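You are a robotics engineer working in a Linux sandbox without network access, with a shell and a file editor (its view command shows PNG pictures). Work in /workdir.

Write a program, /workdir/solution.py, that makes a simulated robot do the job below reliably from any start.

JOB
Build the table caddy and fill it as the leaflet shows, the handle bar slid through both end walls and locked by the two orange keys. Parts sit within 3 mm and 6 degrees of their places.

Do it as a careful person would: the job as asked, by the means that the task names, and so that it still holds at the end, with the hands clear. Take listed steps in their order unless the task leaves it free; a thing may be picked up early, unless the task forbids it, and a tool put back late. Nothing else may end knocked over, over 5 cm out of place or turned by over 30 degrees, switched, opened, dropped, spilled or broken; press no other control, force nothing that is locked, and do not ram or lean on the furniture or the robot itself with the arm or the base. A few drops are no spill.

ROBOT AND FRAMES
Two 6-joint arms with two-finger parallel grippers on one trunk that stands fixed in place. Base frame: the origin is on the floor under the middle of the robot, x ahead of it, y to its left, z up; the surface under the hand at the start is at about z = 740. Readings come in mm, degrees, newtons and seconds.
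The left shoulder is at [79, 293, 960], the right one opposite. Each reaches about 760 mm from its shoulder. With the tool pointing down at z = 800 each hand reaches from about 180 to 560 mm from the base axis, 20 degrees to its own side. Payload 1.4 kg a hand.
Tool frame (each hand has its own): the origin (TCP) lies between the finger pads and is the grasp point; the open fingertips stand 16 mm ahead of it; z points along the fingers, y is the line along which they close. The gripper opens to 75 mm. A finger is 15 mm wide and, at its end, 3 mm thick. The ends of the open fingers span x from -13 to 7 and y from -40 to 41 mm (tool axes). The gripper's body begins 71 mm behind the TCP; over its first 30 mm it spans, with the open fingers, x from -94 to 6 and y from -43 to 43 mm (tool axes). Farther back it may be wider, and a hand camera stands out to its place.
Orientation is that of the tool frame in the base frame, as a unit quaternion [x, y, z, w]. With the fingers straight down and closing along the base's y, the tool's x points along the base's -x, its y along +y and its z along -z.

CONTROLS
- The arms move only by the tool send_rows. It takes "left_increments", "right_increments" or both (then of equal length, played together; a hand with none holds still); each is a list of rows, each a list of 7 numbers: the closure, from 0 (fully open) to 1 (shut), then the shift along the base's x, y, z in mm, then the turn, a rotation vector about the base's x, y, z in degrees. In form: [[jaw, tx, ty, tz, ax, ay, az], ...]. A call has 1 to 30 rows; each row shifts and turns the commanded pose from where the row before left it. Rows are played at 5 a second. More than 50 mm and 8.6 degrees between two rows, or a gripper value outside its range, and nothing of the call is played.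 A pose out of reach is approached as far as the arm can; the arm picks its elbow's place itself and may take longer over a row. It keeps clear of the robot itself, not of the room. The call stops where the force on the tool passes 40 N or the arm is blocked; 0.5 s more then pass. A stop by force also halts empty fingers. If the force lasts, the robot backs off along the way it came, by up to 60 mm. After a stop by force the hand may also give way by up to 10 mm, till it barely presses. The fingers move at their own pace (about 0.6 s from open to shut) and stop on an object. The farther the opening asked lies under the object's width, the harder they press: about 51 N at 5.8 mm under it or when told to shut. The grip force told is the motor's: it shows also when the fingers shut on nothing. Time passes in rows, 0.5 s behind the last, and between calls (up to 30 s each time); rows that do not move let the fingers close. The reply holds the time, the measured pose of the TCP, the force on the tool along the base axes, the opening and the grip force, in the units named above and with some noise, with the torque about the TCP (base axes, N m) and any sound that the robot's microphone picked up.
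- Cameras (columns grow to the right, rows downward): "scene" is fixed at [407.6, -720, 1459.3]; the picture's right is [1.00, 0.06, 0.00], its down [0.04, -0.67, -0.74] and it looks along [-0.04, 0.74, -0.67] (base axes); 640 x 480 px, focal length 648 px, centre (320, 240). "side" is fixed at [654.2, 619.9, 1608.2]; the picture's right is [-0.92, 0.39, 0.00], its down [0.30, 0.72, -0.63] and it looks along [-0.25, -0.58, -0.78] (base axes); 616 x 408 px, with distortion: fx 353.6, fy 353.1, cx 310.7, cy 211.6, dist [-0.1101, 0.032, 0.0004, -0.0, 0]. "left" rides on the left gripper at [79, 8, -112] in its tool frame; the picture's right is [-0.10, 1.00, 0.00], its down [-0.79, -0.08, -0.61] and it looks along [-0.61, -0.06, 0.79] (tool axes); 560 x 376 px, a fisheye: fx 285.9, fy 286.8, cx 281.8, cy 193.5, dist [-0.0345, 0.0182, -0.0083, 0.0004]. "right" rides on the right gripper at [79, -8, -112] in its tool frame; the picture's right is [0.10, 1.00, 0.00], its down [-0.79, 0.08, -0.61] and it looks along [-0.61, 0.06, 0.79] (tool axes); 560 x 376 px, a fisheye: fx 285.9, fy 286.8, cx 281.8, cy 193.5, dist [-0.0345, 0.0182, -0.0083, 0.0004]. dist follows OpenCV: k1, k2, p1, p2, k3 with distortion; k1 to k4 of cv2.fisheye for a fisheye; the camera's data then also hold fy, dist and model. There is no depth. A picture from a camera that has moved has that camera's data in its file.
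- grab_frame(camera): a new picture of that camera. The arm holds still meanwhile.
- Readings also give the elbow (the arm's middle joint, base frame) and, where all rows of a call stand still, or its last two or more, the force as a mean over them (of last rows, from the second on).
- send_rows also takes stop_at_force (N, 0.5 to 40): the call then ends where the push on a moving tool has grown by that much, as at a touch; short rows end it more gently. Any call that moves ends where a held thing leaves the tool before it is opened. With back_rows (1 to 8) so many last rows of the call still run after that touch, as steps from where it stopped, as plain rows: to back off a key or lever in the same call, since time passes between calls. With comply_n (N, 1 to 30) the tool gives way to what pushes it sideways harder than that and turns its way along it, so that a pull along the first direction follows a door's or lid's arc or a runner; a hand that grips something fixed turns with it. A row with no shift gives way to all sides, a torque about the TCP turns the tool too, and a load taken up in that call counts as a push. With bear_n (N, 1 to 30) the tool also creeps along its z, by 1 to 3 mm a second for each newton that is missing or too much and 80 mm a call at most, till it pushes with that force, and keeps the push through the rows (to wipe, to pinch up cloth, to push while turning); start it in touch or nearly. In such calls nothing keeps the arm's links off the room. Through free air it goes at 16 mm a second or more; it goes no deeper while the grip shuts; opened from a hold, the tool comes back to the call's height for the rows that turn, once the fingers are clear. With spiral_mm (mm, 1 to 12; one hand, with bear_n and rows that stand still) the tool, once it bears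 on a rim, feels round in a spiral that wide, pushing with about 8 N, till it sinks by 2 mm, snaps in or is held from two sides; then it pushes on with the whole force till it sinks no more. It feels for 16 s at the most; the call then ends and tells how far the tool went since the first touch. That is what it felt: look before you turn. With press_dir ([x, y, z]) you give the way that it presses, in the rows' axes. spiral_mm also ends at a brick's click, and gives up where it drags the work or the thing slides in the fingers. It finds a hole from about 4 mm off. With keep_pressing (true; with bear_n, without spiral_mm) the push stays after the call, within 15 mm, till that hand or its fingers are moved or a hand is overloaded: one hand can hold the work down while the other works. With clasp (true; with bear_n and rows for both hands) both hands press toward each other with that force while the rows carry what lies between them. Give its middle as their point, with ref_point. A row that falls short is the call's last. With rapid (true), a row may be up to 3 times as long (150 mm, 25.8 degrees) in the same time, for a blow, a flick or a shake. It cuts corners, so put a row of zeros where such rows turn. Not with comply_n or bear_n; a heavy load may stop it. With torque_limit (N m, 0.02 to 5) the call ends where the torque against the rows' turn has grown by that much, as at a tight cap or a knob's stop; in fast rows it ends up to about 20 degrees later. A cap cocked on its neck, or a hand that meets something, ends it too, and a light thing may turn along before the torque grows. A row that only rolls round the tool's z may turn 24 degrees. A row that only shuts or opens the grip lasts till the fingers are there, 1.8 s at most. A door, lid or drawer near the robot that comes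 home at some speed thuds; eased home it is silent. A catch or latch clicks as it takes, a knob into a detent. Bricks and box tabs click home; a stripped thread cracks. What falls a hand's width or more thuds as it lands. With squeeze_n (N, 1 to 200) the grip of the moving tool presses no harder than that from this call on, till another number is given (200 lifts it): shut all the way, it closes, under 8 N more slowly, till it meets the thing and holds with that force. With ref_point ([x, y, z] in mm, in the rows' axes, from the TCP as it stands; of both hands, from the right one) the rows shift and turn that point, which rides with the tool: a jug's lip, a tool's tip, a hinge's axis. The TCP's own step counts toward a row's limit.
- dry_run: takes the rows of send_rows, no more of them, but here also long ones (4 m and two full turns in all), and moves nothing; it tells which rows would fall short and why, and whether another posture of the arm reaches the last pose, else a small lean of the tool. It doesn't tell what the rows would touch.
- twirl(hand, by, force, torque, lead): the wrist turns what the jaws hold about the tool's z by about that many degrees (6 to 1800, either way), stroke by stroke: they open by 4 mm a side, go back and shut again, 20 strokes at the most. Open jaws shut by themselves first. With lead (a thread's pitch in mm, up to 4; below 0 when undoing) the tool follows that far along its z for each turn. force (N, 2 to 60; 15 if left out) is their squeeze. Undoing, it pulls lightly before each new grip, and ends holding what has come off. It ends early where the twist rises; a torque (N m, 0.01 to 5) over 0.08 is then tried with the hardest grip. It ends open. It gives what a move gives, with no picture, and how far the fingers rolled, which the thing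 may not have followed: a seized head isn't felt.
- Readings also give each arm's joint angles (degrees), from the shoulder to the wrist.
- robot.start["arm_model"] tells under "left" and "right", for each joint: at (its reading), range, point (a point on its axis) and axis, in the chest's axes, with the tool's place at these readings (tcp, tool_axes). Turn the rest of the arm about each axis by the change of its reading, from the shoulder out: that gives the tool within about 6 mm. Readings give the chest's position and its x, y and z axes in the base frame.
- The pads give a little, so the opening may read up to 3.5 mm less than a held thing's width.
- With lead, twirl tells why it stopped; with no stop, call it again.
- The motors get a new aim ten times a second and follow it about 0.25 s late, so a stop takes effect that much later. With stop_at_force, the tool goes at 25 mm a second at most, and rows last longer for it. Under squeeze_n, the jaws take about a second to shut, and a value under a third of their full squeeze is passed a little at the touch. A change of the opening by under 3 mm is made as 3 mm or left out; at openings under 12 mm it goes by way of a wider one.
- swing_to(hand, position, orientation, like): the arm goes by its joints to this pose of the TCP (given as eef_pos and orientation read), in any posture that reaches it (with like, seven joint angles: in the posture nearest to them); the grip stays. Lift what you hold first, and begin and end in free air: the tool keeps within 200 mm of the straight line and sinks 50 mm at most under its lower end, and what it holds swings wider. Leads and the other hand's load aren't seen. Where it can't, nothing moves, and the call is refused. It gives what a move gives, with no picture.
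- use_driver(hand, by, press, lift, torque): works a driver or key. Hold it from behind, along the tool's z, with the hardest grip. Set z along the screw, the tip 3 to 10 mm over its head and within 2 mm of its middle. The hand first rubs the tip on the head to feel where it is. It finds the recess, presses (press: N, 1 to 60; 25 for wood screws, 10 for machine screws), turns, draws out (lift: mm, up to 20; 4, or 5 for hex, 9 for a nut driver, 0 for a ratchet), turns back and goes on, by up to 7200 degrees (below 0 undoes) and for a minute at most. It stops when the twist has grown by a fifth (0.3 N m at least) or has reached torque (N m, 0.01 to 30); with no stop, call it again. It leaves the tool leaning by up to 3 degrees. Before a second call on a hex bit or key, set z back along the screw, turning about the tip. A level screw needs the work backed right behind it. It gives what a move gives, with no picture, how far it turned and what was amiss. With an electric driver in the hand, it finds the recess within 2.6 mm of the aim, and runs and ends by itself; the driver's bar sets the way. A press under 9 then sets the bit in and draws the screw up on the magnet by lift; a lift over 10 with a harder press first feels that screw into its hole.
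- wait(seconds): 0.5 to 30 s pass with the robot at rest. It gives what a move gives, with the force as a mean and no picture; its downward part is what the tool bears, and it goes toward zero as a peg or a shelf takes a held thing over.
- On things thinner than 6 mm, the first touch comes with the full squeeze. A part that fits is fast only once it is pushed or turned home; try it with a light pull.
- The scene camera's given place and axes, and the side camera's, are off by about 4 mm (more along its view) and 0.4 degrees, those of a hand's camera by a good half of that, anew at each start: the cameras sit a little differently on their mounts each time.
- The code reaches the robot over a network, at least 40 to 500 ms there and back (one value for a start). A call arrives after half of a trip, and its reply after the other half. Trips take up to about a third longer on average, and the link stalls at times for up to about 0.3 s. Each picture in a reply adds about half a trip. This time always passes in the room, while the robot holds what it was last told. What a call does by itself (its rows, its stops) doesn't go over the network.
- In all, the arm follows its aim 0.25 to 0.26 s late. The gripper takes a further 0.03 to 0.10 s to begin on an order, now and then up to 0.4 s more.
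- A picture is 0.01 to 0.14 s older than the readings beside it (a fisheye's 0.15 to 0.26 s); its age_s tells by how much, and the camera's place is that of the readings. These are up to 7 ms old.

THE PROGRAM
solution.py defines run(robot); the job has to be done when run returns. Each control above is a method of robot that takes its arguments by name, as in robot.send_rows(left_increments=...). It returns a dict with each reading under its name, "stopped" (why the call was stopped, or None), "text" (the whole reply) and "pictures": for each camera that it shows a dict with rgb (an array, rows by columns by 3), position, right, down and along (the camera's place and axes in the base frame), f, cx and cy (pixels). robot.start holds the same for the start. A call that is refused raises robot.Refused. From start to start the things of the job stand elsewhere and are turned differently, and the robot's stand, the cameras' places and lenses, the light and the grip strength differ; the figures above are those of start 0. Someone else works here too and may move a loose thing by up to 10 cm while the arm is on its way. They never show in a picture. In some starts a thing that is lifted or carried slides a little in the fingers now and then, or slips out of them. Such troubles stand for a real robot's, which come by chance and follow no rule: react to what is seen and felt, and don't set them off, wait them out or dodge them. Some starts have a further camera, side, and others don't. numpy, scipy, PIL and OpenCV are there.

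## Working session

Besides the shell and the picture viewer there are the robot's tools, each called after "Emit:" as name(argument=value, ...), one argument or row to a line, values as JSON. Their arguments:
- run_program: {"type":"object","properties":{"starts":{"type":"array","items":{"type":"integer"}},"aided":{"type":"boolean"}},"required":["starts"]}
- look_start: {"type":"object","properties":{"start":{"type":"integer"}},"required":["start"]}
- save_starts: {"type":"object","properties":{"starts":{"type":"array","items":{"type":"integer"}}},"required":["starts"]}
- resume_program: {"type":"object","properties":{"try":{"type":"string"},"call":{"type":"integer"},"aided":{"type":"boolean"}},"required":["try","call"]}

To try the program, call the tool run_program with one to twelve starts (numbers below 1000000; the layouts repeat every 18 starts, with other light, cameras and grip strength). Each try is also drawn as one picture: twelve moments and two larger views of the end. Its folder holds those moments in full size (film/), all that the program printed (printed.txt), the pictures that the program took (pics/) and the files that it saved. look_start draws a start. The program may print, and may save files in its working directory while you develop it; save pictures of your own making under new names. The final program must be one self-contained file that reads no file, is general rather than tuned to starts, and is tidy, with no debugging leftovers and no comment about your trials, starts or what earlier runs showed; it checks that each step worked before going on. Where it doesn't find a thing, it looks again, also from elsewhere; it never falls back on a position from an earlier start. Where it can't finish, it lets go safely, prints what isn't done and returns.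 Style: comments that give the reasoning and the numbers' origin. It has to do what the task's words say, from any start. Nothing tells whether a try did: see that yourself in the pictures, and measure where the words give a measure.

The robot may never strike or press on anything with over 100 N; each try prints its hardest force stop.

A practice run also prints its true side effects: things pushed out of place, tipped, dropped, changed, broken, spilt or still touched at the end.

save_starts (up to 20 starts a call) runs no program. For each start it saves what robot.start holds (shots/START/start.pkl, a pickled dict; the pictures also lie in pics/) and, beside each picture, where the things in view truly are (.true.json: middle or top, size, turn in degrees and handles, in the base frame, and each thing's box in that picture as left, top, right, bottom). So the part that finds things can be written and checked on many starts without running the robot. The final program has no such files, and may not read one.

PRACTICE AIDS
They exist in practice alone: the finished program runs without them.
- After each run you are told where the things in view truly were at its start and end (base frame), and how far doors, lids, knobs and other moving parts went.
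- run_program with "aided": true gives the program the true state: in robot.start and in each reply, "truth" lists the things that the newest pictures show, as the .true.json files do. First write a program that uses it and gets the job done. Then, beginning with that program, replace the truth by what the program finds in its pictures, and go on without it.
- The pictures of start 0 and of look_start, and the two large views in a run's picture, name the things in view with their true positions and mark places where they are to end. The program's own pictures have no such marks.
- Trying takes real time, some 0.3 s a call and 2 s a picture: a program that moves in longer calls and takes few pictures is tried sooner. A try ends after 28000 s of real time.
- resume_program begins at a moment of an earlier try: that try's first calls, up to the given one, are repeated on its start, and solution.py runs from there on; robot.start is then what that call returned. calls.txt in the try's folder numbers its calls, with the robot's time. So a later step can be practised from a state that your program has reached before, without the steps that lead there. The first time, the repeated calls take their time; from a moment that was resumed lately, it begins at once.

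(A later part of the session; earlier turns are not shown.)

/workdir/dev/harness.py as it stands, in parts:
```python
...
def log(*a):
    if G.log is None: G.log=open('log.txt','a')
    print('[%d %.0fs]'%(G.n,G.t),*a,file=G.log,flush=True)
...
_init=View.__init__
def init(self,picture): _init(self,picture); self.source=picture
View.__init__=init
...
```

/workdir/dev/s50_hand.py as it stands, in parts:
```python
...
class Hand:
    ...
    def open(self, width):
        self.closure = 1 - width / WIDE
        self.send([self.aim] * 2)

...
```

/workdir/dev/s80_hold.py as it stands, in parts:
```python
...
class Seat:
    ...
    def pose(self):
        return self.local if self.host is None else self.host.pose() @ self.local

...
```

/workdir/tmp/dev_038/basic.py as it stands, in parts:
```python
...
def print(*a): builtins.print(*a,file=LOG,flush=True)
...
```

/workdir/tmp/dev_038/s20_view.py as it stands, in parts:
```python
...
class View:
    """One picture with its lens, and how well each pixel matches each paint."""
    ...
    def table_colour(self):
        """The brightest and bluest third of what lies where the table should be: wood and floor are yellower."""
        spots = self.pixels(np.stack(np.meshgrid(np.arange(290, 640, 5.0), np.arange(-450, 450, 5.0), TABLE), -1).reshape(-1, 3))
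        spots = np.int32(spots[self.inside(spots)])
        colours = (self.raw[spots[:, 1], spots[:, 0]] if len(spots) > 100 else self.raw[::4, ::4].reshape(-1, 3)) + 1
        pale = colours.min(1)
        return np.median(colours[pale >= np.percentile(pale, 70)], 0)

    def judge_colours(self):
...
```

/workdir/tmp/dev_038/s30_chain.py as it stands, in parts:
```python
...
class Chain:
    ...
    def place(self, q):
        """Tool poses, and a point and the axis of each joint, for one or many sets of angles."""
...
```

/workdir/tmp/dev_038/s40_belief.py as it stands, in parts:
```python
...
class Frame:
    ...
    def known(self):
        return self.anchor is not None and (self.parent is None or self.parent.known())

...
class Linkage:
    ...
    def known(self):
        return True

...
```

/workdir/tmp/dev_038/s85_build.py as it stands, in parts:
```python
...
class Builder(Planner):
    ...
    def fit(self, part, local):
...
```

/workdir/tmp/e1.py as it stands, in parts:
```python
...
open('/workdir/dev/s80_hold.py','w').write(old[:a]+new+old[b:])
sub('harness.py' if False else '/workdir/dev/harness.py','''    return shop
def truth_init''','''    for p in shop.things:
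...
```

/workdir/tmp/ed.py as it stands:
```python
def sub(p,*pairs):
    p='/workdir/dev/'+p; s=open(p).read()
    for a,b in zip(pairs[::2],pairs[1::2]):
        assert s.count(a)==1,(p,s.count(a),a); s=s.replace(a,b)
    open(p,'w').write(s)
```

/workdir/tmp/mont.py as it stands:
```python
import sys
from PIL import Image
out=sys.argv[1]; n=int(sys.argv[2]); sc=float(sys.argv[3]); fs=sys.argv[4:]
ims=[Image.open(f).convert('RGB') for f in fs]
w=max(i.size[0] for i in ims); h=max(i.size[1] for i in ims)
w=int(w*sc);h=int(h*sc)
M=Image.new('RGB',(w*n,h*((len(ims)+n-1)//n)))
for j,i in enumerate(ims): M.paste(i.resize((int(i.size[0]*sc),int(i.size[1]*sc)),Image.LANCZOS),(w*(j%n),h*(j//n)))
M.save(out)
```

```bash
cd /workdir; sed -n '/^\[30[0-9]/,/^\[337/p' runs/045_start48/log.txt | cut -c1-230; ls runs/045_start48/ov | tr '\n' ' ' | cut -c1-900
```

```text
[300 503s]   look r leftra:0 base:97 sidewa:68 tabbed:94 sidewa:71 crossd:0 saltsh:51 pepper:90 sauceb:66 mustar:72 
[300 503s] checked sauce bottle [-0.64  0.79  0.    0.    0.    0.  ]
[300 503s] TRUE  
[300 503s] CHECKPOINT 300 sauce bottle
[300 503s] mustard bottle left [ 0.    0.   91.95] [ 0.  0. -1.]
[304 511s]   look l leftra:100 rightr:65 keyblo:86 base:88 sidewa:54 tabbed:62 sidewa:73 crossd:70 endwal:97 saltsh:83 pepper:55 sauceb:75 mustar:52 key:30 
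[308 517s]   look l leftra:100 rightr:100 keyblo:50 base:95 sidewa:72 tabbed:86 sidewa:74 crossd:67 endwal:100 saltsh:66 pepper:36 sauceb:82 mustar:52 key:33 
[309 521s]    shut 29.0
[317 541s]   look r base:27 sidewa:7 tabbed:0 crossd:77 saltsh:0 pepper:0 sauceb:45 handle:0 mustar:0 
[319 543s]   look l leftra:98 rightr:97 base:72 sidewa:12 tabbed:35 sidewa:40 crossd:16 endwal:85 endwal:90 saltsh:69 pepper:26 sauceb:68 mustar:46 
[321 547s] gate 48 [-0.85  0.05 52.18  0.18 -0.04  0.16] [-0.12  0.56 41.41  0.29  0.03  0.03] F [-2.0, -0.1, -0.3]
[326 552s]   look r base:27 sidewa:7 tabbed:0 crossd:81 saltsh:0 pepper:0 sauceb:43 handle:0 mustar:0 
[328 554s]   look l leftra:100 rightr:81 base:78 endwal:69 mustar:57 sidewa:39 tabbed:32 sidewa:68 crossd:35 endwal:100 saltsh:69 pepper:38 sauceb:58 
[329 556s] down [-0.55  0.05  0.93  0.04  0.07 -0.08] F [0.4, -0.6, 1.3]
[333 561s]   look l leftra:98 rightr:88 base:86 sidewa:14 tabbed:29 sidewa:61 crossd:11 endwal:78 endwal:93 saltsh:58 pepper:20 sauceb:70 mustar:53 
[337 565s]   look r base:27 sidewa:7 tabbed:0 crossd:77 saltsh:0 pepper:0 sauceb:48 mustar:0 handle:0 
024.png 028.png 036.png 042.png 045.png 052.png 054.png 064.png 066.png 072.png 076.png 084.png 086.png 096.png 098.png 102.png 107.png 113.png 115.png 119.png 121.png 124.png 126.png 134.png 136.png 140.png 144.png 153.png 155.png 162.png 164.png 171.png 173.png 177.png 182.png 192.png 194.png 200.png 202.png 207.png 209.png 213.png 216.png 226.png 228.png 234.png 241.png 251.png 253.png 258.png 260.png 265.png 267.png 271.png 275.png 282.png 284.png 290.png 292.png 298.png 300.png 304.png 308.png 317.png 319.png 326.png 328.png 333.png 337.png 341.png 345.png 352.png 354.png 361.png 363.png 373.png 375.png 382.png 386.png 391.png 395.png 403.png 405.png 408.png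 410.png 418.png 420.png 427.png 429.png 434.png 437.png 446.png 448.png 453.png 455.png 461.png 463.png 466.png 468.png 471.png 473.png 476.png 478.png 481.png 483.png 485.png 487.png 492.png 494.png 497.png 499.png 502.png 504.
```

View /workdir/runs/045_start48/ov/337.png

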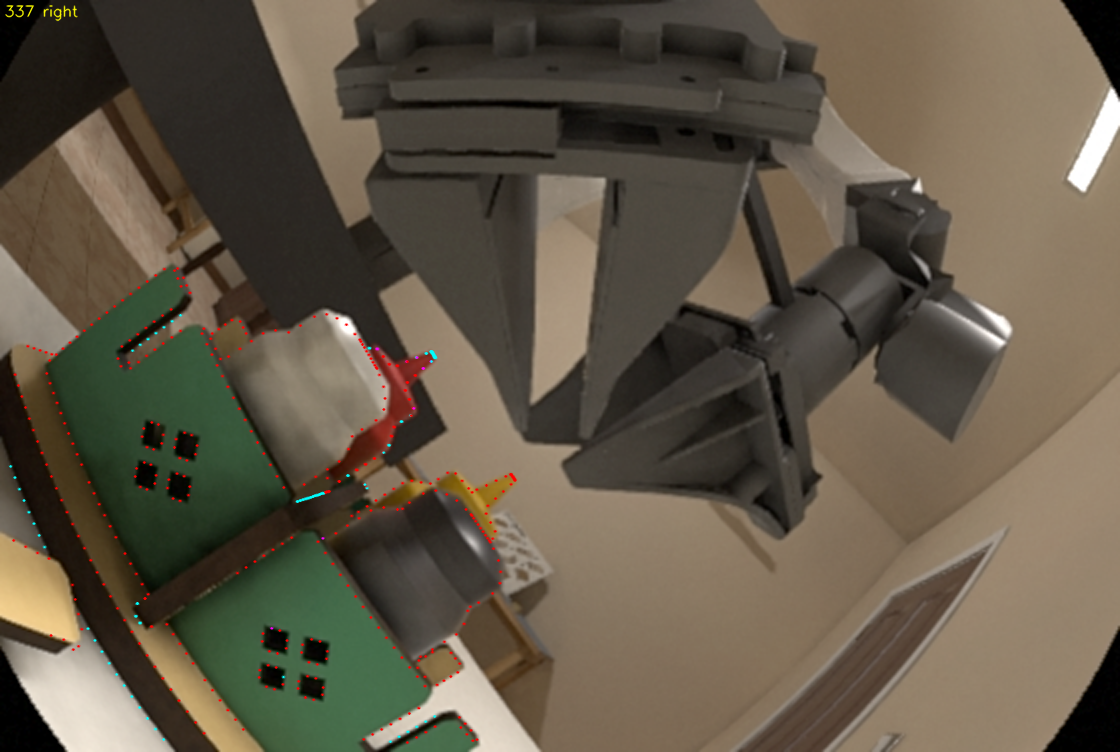

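```bash
cd /workdir; cat dev/s20_view.py dev/tools.py; sed -n '/^class Belief/,/^class Linkage/p' dev/s40_belief.py
```

```text
from s10_shapes import *

# ---------------------------------------------------------------- pictures and edges

TABLE = 740.0
# Which blend of red, green and blue falls across an edge: greenness, yellowness, brightness. The first
# two are nil for both the cut edges and the table, so a thin strip of cut edge doesn't mislead them.
SIGNS = np.float32([(-1, 1, 0), (1, 0, -1), (1 / 3, 1 / 3, 1 / 3)])


def soft(value, none, full):
    return np.clip((value - none) / (full - none), 0, 1)


class View:
    """One picture with its lens, and how well each pixel matches each paint."""

    def __init__(self, picture):
        self.told = pose(picture["position"], Rotation.from_matrix(
            np.c_[picture["right"], picture["down"], picture["along"]]).as_matrix())
        self.pose = self.told
        self.focal = np.array([picture["f"], picture.get("fy", picture["f"])], float)
        self.centre = np.array([picture["cx"], picture["cy"]], float)
        self.dist = np.r_[picture.get("dist", []), np.zeros(5)][:5]
        self.fisheye = picture.get("model") == "fisheye"
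        self.raw = np.asarray(picture["rgb"])[..., :3].astype(np.float32)
        self.size = np.array(self.raw.shape[1::-1])
        self.shown = {}   # for each thing that was fitted, how many of its edge points should show
        self.fitted = []   # dev
        self.judge_colours()

    def pixels(self, points):
        p = (np.asarray(points, float) - self.pose[:3, 3]) @ self.pose[:3, :3]
        k = self.dist
        if self.fisheye:
            radius = np.hypot(p[..., 0], p[..., 1]) + 1e-9
            angle = np.arctan2(radius, p[..., 2])
            a2 = np.minimum(angle, 1.3) ** 2
            flat = p[..., :2] * (angle * (1 + a2 * (k[0] + a2 * (k[1] + a2 * (k[2] + a2 * k[3])))) / radius)[..., None]
        else:
            flat = p[..., :2] / np.maximum(p[..., 2:], 1e-3)
            r2 = np.minimum(np.sum(flat ** 2, -1, keepdims=True), 1.5)
            flat = flat * (1 + r2 * (k[0] + r2 * (k[1] + r2 * k[4])))
        return flat * self.focal + self.centre

    def rays(self, pixels):
        flat = (np.asarray(pixels, float) - self.centre) / self.focal
        seen = np.linalg.norm(flat, axis=-1, keepdims=True) + 1e-9
        a, k = seen, self.dist
        for _ in range(5):
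            a2 = a * a
            a = seen / (1 + a2 * (k[0] + a2 * (k[1] + a2 * ((k[2] + a2 * k[3]) if self.fisheye else k[4]))))
        angle = a if self.fisheye else np.arctan(a)
        return np.concatenate([flat / seen * np.sin(angle), np.cos(angle)], -1) @ self.pose[:3, :3].T

    def inside(self, pixels, margin=4):
        # a fisheye's picture ends in a circle of about 300 px
        return (np.all((pixels > margin) & (pixels < self.size - 1 - margin), -1)
                & (np.linalg.norm(pixels - self.centre, axis=-1) < (290 if self.fisheye else 1e4)))

    def table_colour(self):
        """The brightest and bluest third of what lies where the table should be: wood and floor are yellower."""
        spots = self.pixels(np.stack(np.meshgrid(np.arange(290, 640, 5.0), np.arange(-450, 450, 5.0), TABLE), -1).reshape(-1, 3))
        spots = np.int32(spots[self.inside(spots)])
        colours = (self.raw[spots[:, 1], spots[:, 0]] if len(spots) > 100 else self.raw[::4, ::4].reshape(-1, 3)) + 1
        pale = colours.min(1)
        return np.median(colours[pale >= np.percentile(pale, 70)], 0)

    def judge_colours(self):
        self.image = self.raw / np.float32(self.table_colour())
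        red, green, blue = cv2.split(cv2.GaussianBlur(self.image, (0, 0), 0.6) + 0.02)
        self.warm, self.cool, self.bright = warm, cool, bright = np.log(red / green), np.log(blue / green), green
        neutral = soft(np.abs(warm), 0.25, 0.15) * soft(np.abs(cool), 0.25, 0.15)
        self.match = np.zeros((HIDDEN + 1,) + green.shape, np.float32)
        self.match[GREEN] = soft(warm, -0.1, -0.3)
        self.match[WOOD] = soft(cool, -0.2, -0.35) * soft(warm, -0.05, 0.05) * soft(warm, 0.5, 0.35) * soft(bright, 0.1, 0.18)
        self.match[ORANGE] = soft(cool, -0.3, -0.5) * soft(warm, 0.3, 0.45) * soft(bright, 0.06, 0.12)
        self.match[GREY] = neutral * soft(bright, 0.12, 0.2) * soft(bright, 0.75, 0.6)
        self.match[CUT] = soft(bright, 0.36, 0.24) * soft(warm, -0.2, -0.05)
        self.match[RED] = soft(warm, 0.5, 0.8) * soft(cool, -0.45, -0.3)
        self.match[YELLOW] = soft(cool, -0.6, -0.9) * soft(warm, 0.55, 0.4) * soft(warm, -0.1, 0.0)
        self.match[BLACK] = neutral * soft(bright, 0.55, 0.42)
        self.match[WHITE] = neutral * soft(bright, 0.3, 0.45)

    def prepare_search(self, robot):
        """Mark what the robot's bodies leave in sight, and how clearly each pixel lies on an edge, and of which direction."""
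        clear = np.isinf(self.render(robot)[0]) & self.inside(np.stack(np.meshgrid(*map(np.arange, self.size)), -1), 0)
        self.clear = cv2.erode(np.uint8(clear), np.ones((9, 9)))[None]
        smooth = cv2.GaussianBlur(self.image, (0, 0), 1.0)
        dx, dy = (cv2.Sobel(smooth, cv2.CV_32F, *order) / 8 for order in ((1, 0), (0, 1)))
        power = np.mean(dx * dx + dy * dy, 2)
        power += 6 * np.percentile(power[self.clear[0] > 0], 25) + 0.002 ** 2   # an edge has to stand out of the grain
        self.grain = np.array([cv2.GaussianBlur(np.mean(part, 2) / power, (0, 0), 0.8) for part in (dx * dx - dy * dy, 2 * dx * dy)])

    def sees(self, pixels):
        return self.lookup(self.clear, 0, pixels) * self.inside(pixels, 1)

    def edge_evidence(self, points, along):
        """From -1 to 1: whether an edge runs through each point in that direction; and whether the point is in sight."""
        at = self.pixels(points)
        u, v = np.moveaxis(unit(self.pixels(points + along) - at), -1, 0)
        return self.lookup(self.grain, 0, at) * (v * v - u * u) - self.lookup(self.grain, 1, at) * 2 * u * v, self.sees(at)

    def lookup(self, maps, which, pixels):
        cell = np.int32(np.clip(pixels + 0.5, 0, self.size - 1))
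        return maps[which, cell[..., 1], cell[..., 0]]

    def cast(self, bodies, rays):
        """Distance and paint of the nearest body along each ray."""
        far, paint = np.full(len(rays), np.inf), np.zeros(len(rays), int)
        for shape, place in bodies:
            back = inv(place @ shape.axes)
            distance, colour = shape.cast(put(back, self.pose[:3, 3]), rays @ back[:3, :3].T)
            nearer = distance < far
            far[nearer], paint[nearer] = distance[nearer], colour[nearer]
        return far, paint

    def render(self, bodies):
        """The same for the whole picture, in blocks of 4 px."""
        grid = np.stack(np.meshgrid(*(np.arange(1.5, size + 1.5, 4) for size in self.size)), -1)
        return [np.kron(part.reshape(grid.shape[:2]), np.ones((4, 4)))[:self.size[1], :self.size[0]]
                for part in self.cast(bodies, self.rays(grid.reshape(-1, 2)))]

    def edges(self, bodies, count=None):
        """The edge points of the first `count` bodies that should show: body, place, direction, paint, sign."""
        eye, found = self.pose[:3, 3], [np.zeros((0, 11))]
        for index, (shape, place) in enumerate(bodies[:count]):
            if shape.marks is None:
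                continue
            frame, marks = place @ shape.axes, shape.marks
            sight = unit(put(inv(frame), eye) - marks[:, :3])
            face, flank = np.sum(sight * marks[:, 6:9], 1), np.sum(sight * marks[:, 9:12], 1)
            outline = marks[:, 13] < 0
            shown = np.where(outline, face * flank < 0, (face > 0) | (flank > 0))
            paint = np.where(outline | (face > 0), marks[:, 12], CUT)
            # a step from the edge onto the face that shows
            inward = -np.where((face > 0)[:, None], marks[:, 9:12], marks[:, 6:9])
            found.append(np.c_[np.full(len(marks), index), put(frame, marks[:, :3]), marks[:, 3:6] @ frame[:3, :3].T,
                               inward @ frame[:3, :3].T, paint][shown])
        found = np.vstack(found)
        found = found[self.inside(self.pixels(found[:, 1:4]))]
        points = found[:, 1:4]
        at = self.pixels(points)
        along = self.pixels(points + found[:, 4:7]) - at
        normal = unit(np.c_[along[:, 1], -along[:, 0]])
        normal *= -np.sign(np.sum(normal * (self.pixels(points + 0.1 * found[:, 7:10]) - at), 1))[:, None]
        probes = at + np.array([-0.4, -1.8, 0.6, 1.8])[:, None, None] * normal
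        far, paints = (a.reshape(4, -1) for a in self.cast(bodies, self.rays(probes.reshape(-1, 2))))
        paint, distance = found[:, 10].astype(int), np.linalg.norm(points - eye, axis=1)
        clear = ((np.abs(far[0] - distance) < np.where(paint > CUT, 12, 6)) & (paints[0] == paint) & (paints[1] == paint)
                 & (far[2] > distance - 3) & (np.linalg.norm(along, axis=1) > 0.25)
                 & np.all((paints[2:] != paint) & (paints[2:] != HIDDEN), 0))
        sign = np.select([paint == GREEN, (paint == WOOD) | (paint == ORANGE), paint > CUT], [0, 1, -1], 2)
        sense = np.where((paint == CUT) | ((paint == GREY) & (paints[3] == NOTHING)), -1.0, 1.0)
        clear &= (sign < 2) | ((paints[2] == paints[3]) & (np.isin(paints[3], (NOTHING, CUT)) | ((paints[3] == WOOD) & (paint == CUT))))
        return dict(body=found[clear, 0].astype(int), point=points[clear], at=at[clear], normal=normal[clear],
                    paint=paint[clear], sign=sign[clear], sense=sense[clear])

    def across(self, image, at, normal, steps):
        """Colours along a line across each edge; three lines side by side, against the grain of the picture."""
        line = np.float32(at[:, None] + steps[:, None] * normal[:, None])
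        sideways = np.float32(np.c_[normal[:, 1], -normal[:, 0]])[:, None]
        return line, sum(cv2.remap(image, line + side * sideways, None, cv2.INTER_LINEAR, borderMode=cv2.BORDER_REPLICATE)
                         for side in (-0.8, 0, 0.8)) / 3

    def seek(self, edges, reach):
        """Search across each edge, `reach` px either way: the offset found and its trust (0..1)."""
        at, normal, paint = edges["at"], edges["normal"], edges["paint"][:, None]
        steps = np.arange(-np.ceil(reach) - 2, np.ceil(reach) + 2.1, 0.5)
        line, colour = self.across(self.image, at, normal, steps)
        change = (colour[:, 2:-6] + colour[:, 3:-5] - colour[:, 5:-3] - colour[:, 6:-2]) / 2
        fall = np.where(edges["sign"][:, None] < 0, np.linalg.norm(change, axis=2) / 1.7,   # any change at a bottle's outline
                        np.sum(change * (SIGNS[edges["sign"]] * edges["sense"][:, None])[:, None], 2))
        match = self.lookup(self.match, paint, line)
        inner = np.maximum(match[:, 1:-7], match[:, :-8])
        outer = np.minimum(match[:, 7:-1], match[:, 8:]) * (paint != WHITE)
        trust = inner * (1 - 0.8 * outer) * soft(fall, 0.008, 0.04)
        trust[:, 1:-1] *= (fall[:, 1:-1] >= fall[:, :-2]) & (fall[:, 1:-1] > fall[:, 2:])
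        trust[:, [0, -1]] = 0
        steps = steps[4:-4]
        best = np.clip(np.argmax(trust * np.sqrt(np.abs(fall)) * np.exp(-(steps / reach) ** 2), 1), 1, len(steps) - 2)
        rows = np.arange(len(at))
        before, peak, after = fall[rows, best - 1], fall[rows, best], fall[rows, best + 1]
        offset = steps[best] + 0.25 * np.clip((after - before) / np.maximum(2 * peak - before - after, 1e-6), -1, 1)
        offset += self.halfway(at + offset[:, None] * normal, normal, np.isin(edges["sign"], (0, 1))) * (paint[:, 0] != WHITE)
        return offset, trust[rows, best] * self.inside(at + offset[:, None] * normal, 2)

    def halfway(self, at, normal, coloured):
        """Where the light is half the inner colour: a lens blurs linear light, which makes bright things look larger."""
        light = self.across(self.image ** 2, at, normal, np.arange(-2.5, 2.6, 0.5))[1]
        inner, outer = light[:, :2].mean(1), light[:, -2:].mean(1)
        share = np.sum(inner * outer, 1) / (np.sum(outer ** 2, 1) + 0.1 * np.sum(inner ** 2, 1) + 1e-9)
        key = inner - np.where(coloured, share, 1)[:, None] * outer
        part = np.sum((light[:, 2:-2] - outer[:, None]) * key[:, None], 2) / (np.sum((inner - outer) * key, 1)[:, None] + 1e-9)
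        return np.clip((np.clip(part, 0, 1).sum(1) - 3.5) * 0.5, -0.8, 0.8)

    def slopes(self, points):
        """How far each point moves in the picture (px) for a twist of its body: points x 2 x 6."""
        at = self.pixels(points)
        push = np.stack([self.pixels(points + 0.1 * axis) - at for axis in (X, Y, Z)], 2) / 0.1
        return np.concatenate([push, np.cross(points[:, None], push)], 2)

    def hunt(self, edges, moves, spread, rng):
        """Random search, narrowing step by step, for where most edges have their paint inside and not outside.

        moves: the points' shifts in the picture (points x 2 x causes) for one sigma of each cause; spread: their size in px."""
        pick = np.unique(np.int32(np.linspace(0, len(moves) - 1, 140)))
        at, out, paint = np.float32(edges["at"][pick]), np.float32(edges["normal"][pick]), edges["paint"][pick]
        moves = np.float32(moves[pick].reshape(-1, moves.shape[2]).T)
        # the steps shrink most along the causes that move the picture most
        power, ways = np.linalg.eigh(moves @ moves.T / len(pick))
        size = np.sqrt(np.maximum(power, 1e-9))
        tries, width = 1.3 * rng.standard_normal((int(np.clip(150 * spread, 400, 3000)), len(moves))), spread
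        while True:
            spots = at + (np.float32(tries) @ moves).reshape(len(tries), -1, 2)
            score = -0.004 * np.sum(tries ** 2, 1)
            for probe in (1.5, np.clip(width / 3, 2.5, 7)):
                score += np.mean(self.lookup(self.match, paint, spots - probe * out)
                                 * (1 - self.lookup(self.match, paint, spots + probe * out)), 1) / 2
            best = tries[np.argsort(-score)[:20]]
            if width < 1.5:
                return best[0]
            width /= 1.8
            steps = rng.standard_normal((500, len(moves))) * np.minimum(0.45 * width / size, 0.5) @ ways.T
            tries = np.vstack([best, best[np.int32(20 * rng.random(500) ** 2)] + steps])
"""dev only: drawing"""
import pickle
from s20_view import *
def save(f,im): cv2.imwrite(f,np.ascontiguousarray(np.uint8(np.clip(im,0,255))[...,::-1]))
def draw(v,s=2,crop=None,rot180=None,text=''):
    im=cv2.resize(np.uint8(255*(v.raw/255)**.8),None,fx=s,fy=s,interpolation=cv2.INTER_CUBIC)
    def P(p): return tuple(np.int32(np.round(((p+.5)*s-.5)*16)).tolist())
    for e in v.fitted:
        for i,p in enumerate(e['at']):
            c=(0,255,255) if e['found'][i] else (255,0,0) if e['trust'][i]<.3 else (255,0,255)
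            cv2.circle(im,P(p),int(6*s),c,-1,cv2.LINE_AA,4)
    if v.fisheye if rot180 is None else rot180: im=np.ascontiguousarray(im[::-1,::-1])
    if crop: im=np.ascontiguousarray(im[int(crop[1]*s):int(crop[3]*s),int(crop[0]*s):int(crop[2]*s)])
    for i,t in enumerate(text.split('\n')): cv2.putText(im,t,(4,16+16*i),0,.5,(255,255,0),1,cv2.LINE_AA)
    return im
def mont(ims,n):
    h=max(i.shape[0] for i in ims); w=max(i.shape[1] for i in ims); M=np.zeros((h*((len(ims)+n-1)//n),w*n,3),np.uint8)
    for j,i in enumerate(ims): M[h*(j//n):h*(j//n)+i.shape[0],w*(j%n):w*(j%n)+i.shape[1]]=i
    return M
def rectify(v,T,ru,rv_,s=6):
    U,V=np.meshgrid(np.arange(ru[0],ru[1],1/s),np.arange(rv_[1],rv_[0],-1/s))
    uv=np.float32(v.pixels(put(T,np.stack([U,V,0*U],-1))))
    im=np.uint8(255*np.clip(cv2.remap(v.raw,uv,None,cv2.INTER_CUBIC)/255,0,1)**.75)
    for a in range(int(np.ceil(ru[0]/5))*5,int(ru[1]),5):
        x=int(round((a-ru[0])*s))
        if a%10==0: cv2.putText(im,str(a),(x-8,12),0,0.4,(255,0,255),1)
        for b in range(int(np.ceil(rv_[0]/5))*5,int(rv_[1]),5):
            y=int(round((rv_[1]-b)*s)); cv2.circle(im,(x,y),1 if a%10==0 and b%10==0 else 0,(0,255,255),-1)
    for b in range(int(np.ceil(rv_[0]/10))*10,int(rv_[1]),10):
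        y=int(round((rv_[1]-b)*s)); cv2.putText(im,str(b),(2,y+4),0,0.4,(255,0,255),1)
    return im
class Belief:
    """A Kalman filter over the arms' errors, the cameras' mounts and the poses of all things."""

    def __init__(self):
        self.x, self.cov = np.zeros(0), np.zeros((0, 0))
        self.rng = np.random.default_rng(0)

    def extend(self, mean, doubt):
        slot = slice(len(self.x), len(self.x) + len(mean))
        self.x, self.cov = np.r_[self.x, mean], np.pad(self.cov, (0, len(mean)))
        self.renew(slot, mean, doubt)
        return slot

    def renew(self, slot, mean, doubt):
        self.x[slot], self.cov[slot], self.cov[:, slot] = mean, 0, 0
        self.cov[slot, slot] = np.diag(np.square(doubt))

    def relate(self, things, camera):
        """Each thing's motion against the camera, along its own axes, for each number of the belief."""
        seen_from = camera.slopes()
        return np.vstack([np.linalg.solve(twists(thing.pose()), thing.slopes() - seen_from) for thing in things])

    def outline(self, view, camera, things, others):
        """The things' edge points, with how they move in the picture when each thing moves along its axes."""
        view.pose = camera.pose()
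        places = [thing.pose() for thing in things]
        edges = view.edges([(thing.shape, place) for thing, place in zip(things, places)] + others(things), len(things))
        slopes, moves = view.slopes(edges["point"]), np.zeros((len(edges["at"]), 2, 6 * len(things)))
        for i, place in enumerate(places):
            rows = edges["body"] == i
            moves[rows, :, 6 * i:6 * i + 6] = slopes[rows] @ twists(place)
        return edges, moves

    def fit(self, view, camera, things, others):
        """Update from one picture, the best known things first. Gives each visible thing's share of edges found.

        others(things) lists all other bodies that may hide something."""
        support = {}
        while True:
            things = [thing for thing in things if thing not in support]
            if not things:
                return support
            edges, moves = self.outline(view, camera, things, others)
            visible = [i for i in range(len(things)) if np.sum(edges["body"] == i) >= 8]
            if not visible:
                return support
            relation = self.relate(things, camera)
            cov = relation @ self.cov @ relation.T

            def spreads(cov):
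                blur = np.sqrt(np.maximum(np.sum(moves @ cov * moves, (1, 2)), 0))
                return {i: np.mean(blur[edges["body"] == i]) for i in visible}

            spread = spreads(cov)
            leader = min(visible, key=lambda i: (spread[i] + 1) / np.sum(edges["body"] == i) ** 0.25)
            own = slice(6 * leader, 6 * leader + 6)
            left = spreads(cov - cov[:, own] @ np.linalg.solve(cov[own, own] + 1e-6 * np.eye(6), cov[own]))
            batch = [things[i] for i in visible if left[i] < 2.0]   # all that is fixed once the leader is
            support.update(self.settle(view, camera, batch, others))

    def settle(self, view, camera, things, others):
        """Fit things that move together. If the picture doesn't bear the fit out, the belief stays as it was."""
        start, count = self.x.copy(), 6 * len(things)
        edges, moves = self.outline(view, camera, things, others)
        relation = self.relate(things, camera)
        cov = relation @ self.cov @ relation.T
        spread = np.mean(np.sqrt(np.maximum(np.sum(moves @ cov * moves, (1, 2)), 0)))
        if spread > 2 and np.any(edges["paint"] != WHITE):
            power, ways = np.linalg.eigh(cov)
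            keep = power > 1e-3
            causes = view.hunt(edges, moves @ (ways[:, keep] * np.sqrt(power[keep])), spread, self.rng)
            self.x = start + self.cov @ relation.T @ (ways[:, keep] / np.sqrt(power[keep])) @ causes
        for reach in (6, 3.5, 2.2, 2) if spread > 1 else (3.5, 2):
            edges, moves = self.outline(view, camera, things, others)
            if len(moves) == 0:
                self.x = start
                view.shown.update(dict.fromkeys(things, 0))
                return dict.fromkeys(things, 0.0)
            offset, trust = view.seek(edges, reach)
            # Besides the poses, each kind of edge may look a little fat or thin, and each shape is a little off its drawing.
            slopes = np.c_[np.sum(moves * edges["normal"][:, :, None], 1), edges["sign"][:, None] == np.arange(-1, 3)]
            relation = np.vstack([self.relate(things, camera), np.zeros((4, len(start)))])
            cov = relation @ self.cov @ relation.T + np.diag(np.r_[np.tile(free(0.06, 0.05), len(things)), [0.4, 0.2, 0.2, 0.2]] ** 2)
            prior, step = np.linalg.inv(cov), np.zeros(count + 4)
            moved = relation @ (self.x - start)
            for width in (0.45 * reach, 0.3 * reach, 0.25 * reach, 0.25 * reach):
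                weight = trust / (1 + ((offset - slopes @ step) / width) ** 2) / 0.55 ** 2
                after = np.linalg.inv(slopes.T @ (slopes * weight[:, None]) + prior)
                step = after @ (slopes.T @ (weight * offset) - prior @ moved)
            gain = self.cov @ relation.T @ prior
            self.x = start + gain @ (moved + step)
        found = (trust > 0.3) & (np.abs(offset - slopes @ step) < 0.8)
        view.shown.update({thing: max(np.sum(edges["body"] == i), 8) for i, thing in enumerate(things)})
        support = {thing: np.sum(found[edges["body"] == i]) / view.shown[thing] for i, thing in enumerate(things)}
        view.fitted.append(dict(edges, found=found, trust=trust, miss=offset - slopes @ step))   # dev
        missing = [thing for thing in things if support[thing] < SEEN]
        if missing:
            self.x = start
            rest = [thing for thing in things if thing not in missing]
            support.update(self.settle(view, camera, rest, others) if rest else {})
        else:
            self.cov = self.cov - gain @ (cov - after) @ gain.T
            self.cov = (self.cov + self.cov.T) / 2
        view.pose = camera.pose()
        return support


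class Linkage:
```

```bash
cd /workdir; export OMP_NUM_THREADS=1; ls runs/045_start48/pics | head -8; ls runs/045_start48/pics | wc -l; cat > tmp/wb.py <<'EOF'
import sys,glob,json; sys.path.insert(0,'/workdir/dev')
from s20_view import *
from PIL import Image
np.set_printoptions(precision=2,suppress=True,linewidth=200)
def load(f):
    d=json.load(open(f[:-4]+'.json')); d['rgb']=np.array(Image.open(f).convert('RGB')); return d
if __name__=='__main__':
  for run in sys.argv[1:]:
    for side in ('left','right'):
        F=sorted(glob.glob(run+'/pics/*_%s.png'%side)); rows=[]
        for f in F:
            try: d=load(f)
            except Exception as e: continue
            v=View(d); c=v.table_colour(); rows.append((c[1],np.log(c[0]/c[1]),np.log(c[2]/c[1]),d['position'][2],int(f.split('/')[-1].split('_')[0])))
        r=np.array(rows); m=np.median(r,0)
        print(run,side,len(r),'median',m[:3],'pct5/95',np.percentile(r[:,:3],[5,95],axis=0).ravel())
        for x in r[(np.abs(r[:,1:3]-m[1:3]).max(1)>0.06)|(np.abs(np.log(r[:,0]/m[0]))>0.3)]: print('     ',x)
EOF
python tmp/wb.py runs/045_start48 runs/045_start42 runs/045_start45 runs/045_start49
```

```text
000_left.json
000_left.png
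000_right.json
000_right.png
000_scene.json
000_scene.png
000_side.json
000_side.png
334
runs/045_start48 left 86 median [209.5    0.01  -0.06] pct5/95 [157.25   0.01  -0.08 233.     0.03  -0.05]
      [150.     0.06  -0.12 943.6   87.  ]
      [148.     0.05  -0.11 900.7   93.  ]
      [152.     0.02  -0.08 987.   301.  ]
runs/045_start48 right 67 median [204.     0.06  -0.09] pct5/95 [ 82.    -0.53  -0.45 241.     0.16  -0.08]
      [123.     0.07  -0.1  872.4  320.  ]
      [110.     0.07  -0.12 872.1  328.  ]
      [118.     0.07  -0.12 871.9  338.  ]
      [ 85.    -0.53  -0.44 845.3  355.  ]
      [ 77.    -0.54  -0.45 845.4  364.  ]
      [ 91.    -0.52  -0.43 845.4  375.  ]
      [ 82.    -0.54  -0.46 845.4  390.  ]
      [ 82.    -0.54  -0.46 845.4  399.  ]
      [ 80.    -0.51  -0.45 845.5  411.  ]
      [ 73.    -0.53  -0.46 845.5  424.  ]
      [112.     0.16  -0.21 910.6  576.  ]
      [111.     0.17  -0.21 910.1  583.  ]
      [110.     0.16  -0.21 909.9  590.  ]
      [110.     0.16  -0.21 909.8  596.  ]
      [111.     0.17  -0.21 909.6  605.  ]
runs/045_start42 left 76 median [170.5    0.05  -0.08] pct5/95 [112.75   0.04  -0.24 197.25   0.15  -0.07]
      [144.     0.12  -0.11 942.6   79.  ]
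      [137.5    0.07  -0.27 900.2   83.  ]
      [137.5    0.08  -0.16 887.6  121.  ]
      [112.     0.15  -0.24 855.9  548.  ]
      [124.     0.15  -0.24 856.   553.  ]
      [123.     0.15  -0.24 856.1  558.  ]
      [113.     0.16  -0.24 856.2  563.  ]
      [105.     0.15  -0.25 856.4  568.  ]
      [125.     0.15  -0.23 856.8  575.  ]
      [129.     0.14  -0.23 857.2  591.  ]
      [125.     0.15  -0.23 857.2  599.  ]
      [112.     0.15  -0.24 857.2  606.  ]
      [131.     0.14  -0.24 857.3  611.  ]
      [119.     0.15  -0.24 857.2  619.  ]
      [117.     0.15  -0.24 857.2  635.  ]
      [119.     0.15  -0.24 857.2  645.  ]
      [109.     0.15  -0.24 857.2  653.  ]
      [124.     0.15  -0.25 857.2  659.  ]
      [122.     0.15  -0.24 857.3  667.  ]
      [115.     0.15  -0.23 857.3  674.  ]
runs/045_start42 right 80 median [183.5    0.    -0.06] pct5/95 [162.5   -0.01  -0.07 211.1    0.01  -0.05]
      [144.     0.1   -0.27 878.2   96.  ]
      [143.     0.08  -0.22 878.   112.  ]
runs/045_start45 left 90 median [192.     0.02  -0.05] pct5/95 [165.45   0.01  -0.06 217.55   0.03  -0.04]
      [137.     0.08  -0.16 911.5  100.  ]
      [139.     0.06  -0.11 941.5  108.  ]
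runs/045_start45 right 71 median [186.    -0.01  -0.05] pct5/95 [156.5   -0.02  -0.06 198.    -0.    -0.04]
runs/045_start49 left 67 median [180.     0.04  -0.13] pct5/95 [141.45   0.03  -0.16 208.1    0.06  -0.12]
      [110.     0.12  -0.18 876.9  140.  ]
      [108.     0.11  -0.16 871.2  187.  ]
      [103.     0.07  -0.15 870.7  198.  ]
      [141.     0.04  -0.2  869.7  238.  ]
runs/045_start49 right 73 median [176.     0.04  -0.1 ] pct5/95 [128.4    0.03  -0.12 198.8    0.08  -0.09]
      [125.     0.09  -0.14 895.3   80.  ]
      [106.     0.13  -0.07 893.1  151.  ]
      [114.     0.15  -0.08 893.2  166.  ]
      [130.     0.05  -0.14 885.6  240.  ]
      [146.     0.06  -0.17 881.6  469.  ]
      [126.     0.09  -0.09 852.1  472.  ]
```

```bash
cd /workdir; python tmp/mont.py tmp/m.png 3 0.8 runs/045_start48/pics/000_right.png runs/045_start48/pics/375_right.png runs/045_start48/pics/320_right.png runs/045_start48/pics/583_right.png runs/045_start42/pics/000_left.png runs/045_start42/pics/568_left.png runs/045_start49/pics/000_left.png runs/045_start49/pics/198_left.png runs/045_start49/pics/151_right.png
```

```text
(no output)
```

View /workdir/tmp/m.png

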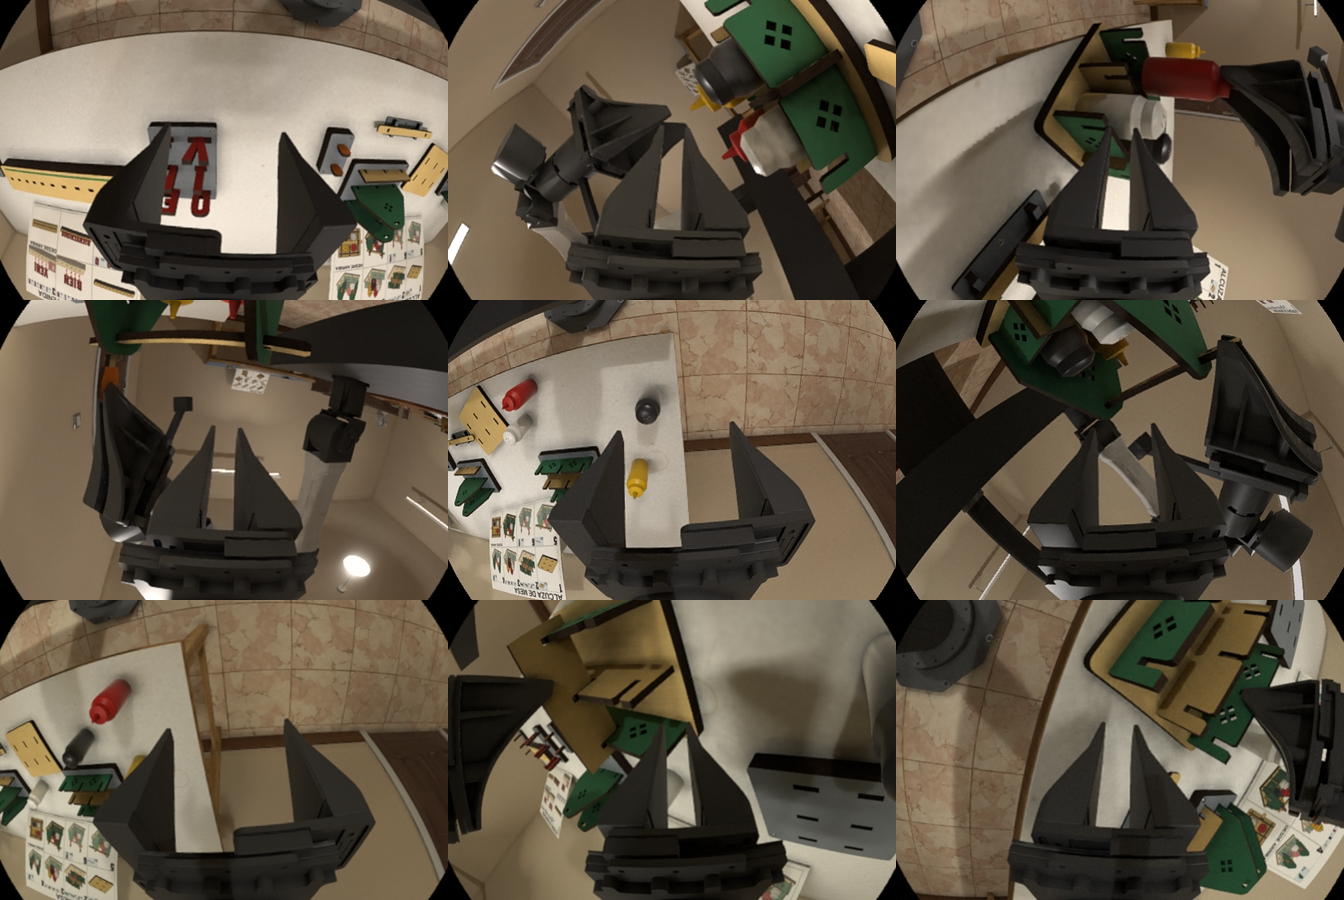

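```bash
cd /workdir; sed -n '330,340p' runs/045_start48/calls.txt | cut -c1-200; cat runs/045_start48/pics/375_right.json | cut -c1-600; grep -n "View(" dev/s*.py; sed -n '/def look(/,/^    def /p' dev/s75_scout.py
```

```text
330 557.3 s send_rows
331 559.9 s send_rows
332 561.0 s wait
333 561.2 s grab_frame
334 563.0 s wait
335 563.1 s grab_frame
336 564.6 s wait
337 564.7 s grab_frame
338 566.8 s send_rows
339 573.3 s send_rows
340 574.4 s wait
{"position": [426.4, -3.1, 845.4], "right": [-0.518, -0.0757, -0.852], "down": [-0.6721, -0.5801, 0.4601], "along": [-0.5291, 0.811, 0.2497], "f": 285.9, "cx": 281.8, "cy": 193.5, "fy": 286.8, "dist": [-0.0345, 0.0182, -0.0083, 0.0004], "model": "fisheye", "age_s": 0.204}
dev/s50_hand.py:25:        self.lens = View(start["pictures"][side])
dev/s70_shop.py:53:        self.cameras["scene"] = Frame(belief).attach(None, View(robot.start["pictures"]["scene"]).told, np.array([4, 4, 7, 0.4, 0.4, 0.4]))
dev/s70_shop.py:97:        view = View(self.robot.grab_frame(camera=name)["pictures"][name])
    def look(self, hand):
        """Refine all that this hand's camera sees, and follow up what should show but doesn't. Gives each visible thing's support."""
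        self.view = view = self.picture(hand.side)
        support = self.refine(view)
        for thing in [self.base] + self.bottles:
            if thing.parent is None and support.get(thing, 1) < SEEN and view.shown[thing] > 30 and thing.upright():
                view.prepare_search(self.robot_bodies())
                if self.relocate(thing, [view, self.searchable("scene")]):
                    support[thing] = 1.0
        if support.get(self.base, 0) > SEEN and self.family(self.base) == [self.base]:
            self.turn_base([view])
        return support
```

```bash
cd /workdir; export OMP_NUM_THREADS=1; python - <<'EOF'
import sys; sys.path.insert(0,'/workdir/tmp')
from ed import sub
sub('s20_view.py','''    """One picture with its lens, and how well each pixel matches each paint."""

    def __init__(self, picture):''','''    """One picture with its lens, and how well each pixel matches each paint. first: an earlier view of that camera, from above."""

    def __init__(self, picture, first=None):''',
'''        self.judge_colours()

''','''        self.white = self.table_colour()
        if first is not None and np.ptp(np.log(self.white / first.white)) > 0.05:   # from low down the table may be hidden
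            self.white = first.white * max(self.white[1] / first.white[1], FLOOR)
        self.judge_colours()

''','''self.raw / np.float32(self.table_colour())''','''self.raw / np.float32(self.white)''',
'''TABLE = 740.0
''','''TABLE = 740.0
FLOOR = 0.75
''')
sub('harness.py','def init(self,picture): _init(self,picture); self.source=picture','def init(self,picture,*a): _init(self,picture,*a); self.source=picture')
EOF
cat > tmp/wb2.py <<'EOF'
import sys,glob,json,pickle,copy; sys.path[:0]=['/workdir/dev','/workdir/tmp']
from harness import *
import s20_view
from wb import load
tot=[]
for run in sys.argv[1:]:
    cams={s:[(f,np.array(json.load(open(f))['position'])) for f in sorted(glob.glob(run+'/pics/*_%s.json'%s))] for s in('left','right')}
    first={s:View(load(cams[s][0][0][:-5]+'.png')) for s in cams}
    for ck in sorted(glob.glob(run+'/ck/[0-9]*.pk'),key=lambda f:int(f.split('/')[-1][:-3])):
        for i,side in enumerate(('left','right')):
            w,n=pickle.load(open(ck,'rb')); h=w.hands[i]
            told=(h.chain.place(h.q)[0]@h.camera.anchor)[:3,3]
            c=[(np.linalg.norm(p-told),f) for f,p in cams[side]]; d,f=min(c)
            if d>1.0: continue
            pic=load(f[:-5]+'.png'); v0=View(pic)
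            if np.ptp(np.log(v0.white/first[side].white))<=0.05: continue
            out=[]
            for fl in (None,0.55,0.75,0.95):
                w,n=pickle.load(open(ck,'rb')); h=w.hands[i]
                s20_view.FLOOR=fl
                v=View(pic,first[side] if fl else None); v.camera=h.camera; v.pose=h.camera.pose()
                sup=w.belief.fit(v,v.camera,[t for t in w.things if t.known()],w.occluders)
                out.append(round(sum(sup[t]*v.shown[t] for t in sup)/max(sum(v.shown[t] for t in sup),1),2))
            print(run[-10:],n,side,np.round(v0.white/first[side].white,2),out,flush=True); tot.append(out)
print(np.mean(tot,0))
EOF
python tmp/wb2.py runs/045_* runs/038_*
```

```text
45_start42 88 right [0.85 0.77 0.62] [0.32, 0.51, 0.51, 0.52]
45_start42 525 left [0.73 0.65 0.56] [0.67, 0.71, 0.72, 0.7]
45_start42 567 left [0.64 0.57 0.48] [0.4, 0.41, 0.4, 0.4]
45_start45 89 left [0.77 0.74 0.7 ] [0.71, 0.73, 0.74, 0.78]
45_start49 108 right [0.66 0.6  0.62] [0.52, 0.59, 0.63, 0.74]
45_start49 141 right [0.72 0.64 0.66] [0.57, 0.62, 0.66, 0.76]
38_start24 555 left [0.75 0.67 0.56] [0.7, 0.69, 0.69, 0.68]
38_start39 165 right [0.91 0.9  0.87] [0.83, 0.84, 0.84, 0.84]
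38_start39 347 right [0.65 0.61 0.6 ] [0.61, 0.63, 0.7, 0.76]
[0.59 0.64 0.65 0.69]
```

```bash
cd /workdir; export OMP_NUM_THREADS=1; cat > tmp/wb2.py <<'EOF'
import sys,glob,json,pickle,copy; sys.path[:0]=['/workdir/dev','/workdir/tmp']
from harness import *
import s20_view
from wb import load
tot=[];odd=[]
for run in sys.argv[1:]:
    cams={s:[(f,json.load(open(f))) for f in sorted(glob.glob(run+'/pics/*_%s.json'%s))] for s in('left','right')}
    first={s:View(load(cams[s][0][0][:-5]+'.png')) for s in cams}
    for ck in sorted(glob.glob(run+'/ck/[0-9]*.pk'),key=lambda f:int(f.split('/')[-1][:-3])):
        for i,side in enumerate(('left','right')):
            w,n=pickle.load(open(ck,'rb')); h=w.hands[i]
            told=(h.chain.place(h.q)[0]@h.camera.anchor)[:3,3]
            c=[(np.linalg.norm(np.array(p['position'])-told),f) for f,p in cams[side]]; d=min(c)[0]
            if d>2.0: continue
            fs=[f for e,f in c if e<d+0.6]
            f=min(fs,key=lambda f:abs(int(f.split('/')[-1].split('_')[0])-1.11*n))
            pic=load(f[:-5]+'.png'); v0=View(pic); W=first[side].white
            out=[]
            for white in (v0.white,W*0.85,W,W*1.15,W*max(v0.white[1]/W[1],0.9)):
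                w,n=pickle.load(open(ck,'rb')); h=w.hands[i]
                v=copy.copy(v0); v.white=white; v.judge_colours(); v.shown={}; v.camera=h.camera; v.pose=h.camera.pose()
                sup=w.belief.fit(v,v.camera,[t for t in w.things if t.known()],w.occluders)
                out.append(round(sum(sup[t]*v.shown[t] for t in sup)/max(sum(v.shown[t] for t in sup),1),2))
            bad=np.ptp(np.log(v0.white/W))>0.05
            if bad or np.ptp(out)>0.12: print(run[-10:],n,side,np.round(v0.white/W,2),out,'odd'*int(bad),flush=True)
            (odd if bad else tot).append(out)
print(len(tot),np.mean(tot,0),len(odd),np.mean(odd,0))
EOF
(python tmp/wb2.py runs/045_* > tmp/o1.txt &  python tmp/wb2.py runs/038_* > tmp/o2.txt; wait); cat tmp/o1.txt tmp/o2.txt
```

```text
45_start42 88 right [0.85 0.77 0.62] [0.32, 0.52, 0.52, 0.52, 0.52] odd
45_start42 525 left [0.73 0.65 0.56] [0.67, 0.71, 0.7, 0.7, 0.71] odd
45_start42 525 right [1.02 1.03 1.03] [0.94, 0.75, 0.93, 0.95, 0.94] 
45_start42 567 left [0.68 0.61 0.52] [0.7, 0.76, 0.75, 0.74, 0.76] odd
45_start45 89 left [0.77 0.74 0.7 ] [0.71, 0.77, 0.78, 0.8, 0.77] odd
45_start45 573 left [1.08 1.08 1.09] [0.95, 0.77, 0.95, 0.95, 0.95] 
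45_start48 300 right [0.58 0.57 0.55] [0.76, 0.77, 0.75, 0.74, 0.77] odd
45_start48 337 right [0.25 0.44 0.31] [0.15, 0.71, 0.72, 0.71, 0.71] odd
45_start48 386 right [0.2  0.35 0.24] [0.1, 0.69, 0.71, 0.69, 0.7] odd
45_start48 559 right [0.6  0.54 0.47] [0.67, 0.83, 0.8, 0.8, 0.82] odd
45_start49 76 right [0.74 0.71 0.68] [0.51, 0.54, 0.55, 0.57, 0.55] odd
45_start49 141 right [0.66 0.6  0.62] [0.53, 0.71, 0.78, 0.79, 0.74] odd
45_start49 326 right [1.1  1.1  1.09] [0.81, 0.68, 0.8, 0.81, 0.81] 
45_start49 422 left [1.2  1.21 1.24] [0.92, 0.76, 0.82, 0.88, 0.91] 
45_start49 546 right [1.15 1.15 1.16] [0.8, 0.65, 0.75, 0.81, 0.81] 
111 [0.75 0.73 0.75 0.75 0.76] 10 [0.51 0.7  0.71 0.71 0.71]
38_start24 348 left [1.08 1.08 1.09] [0.83, 0.69, 0.82, 0.83, 0.83] 
38_start24 513 left [0.76 0.68 0.58] [0.74, 0.75, 0.73, 0.72, 0.74] odd
38_start24 513 right [1.02 1.02 1.03] [0.86, 0.67, 0.84, 0.87, 0.85] 
38_start24 555 left [0.69 0.62 0.52] [0.69, 0.7, 0.69, 0.68, 0.7] odd
38_start31 638 left [1.   1.   1.01] [0.91, 0.76, 0.91, 0.92, 0.91] 
38_start35 104 right [0.89 0.86 0.83] [0.73, 0.73, 0.75, 0.75, 0.74] odd
38_start35 131 right [0.8  0.76 0.71] [0.67, 0.75, 0.75, 0.75, 0.75] odd
38_start35 217 right [0.71 0.64 0.5 ] [0.49, 0.62, 0.61, 0.58, 0.62] odd
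38_start35 535 right [0.84 0.77 0.69] [0.74, 0.73, 0.71, 0.7, 0.73] odd
38_start39 165 right [0.91 0.9  0.87] [0.83, 0.82, 0.84, 0.84, 0.84] odd
38_start39 347 right [0.65 0.61 0.6 ] [0.61, 0.74, 0.76, 0.76, 0.76] odd
105 [0.74 0.72 0.75 0.74 0.74] 8 [0.69 0.73 0.73 0.72 0.73]
```

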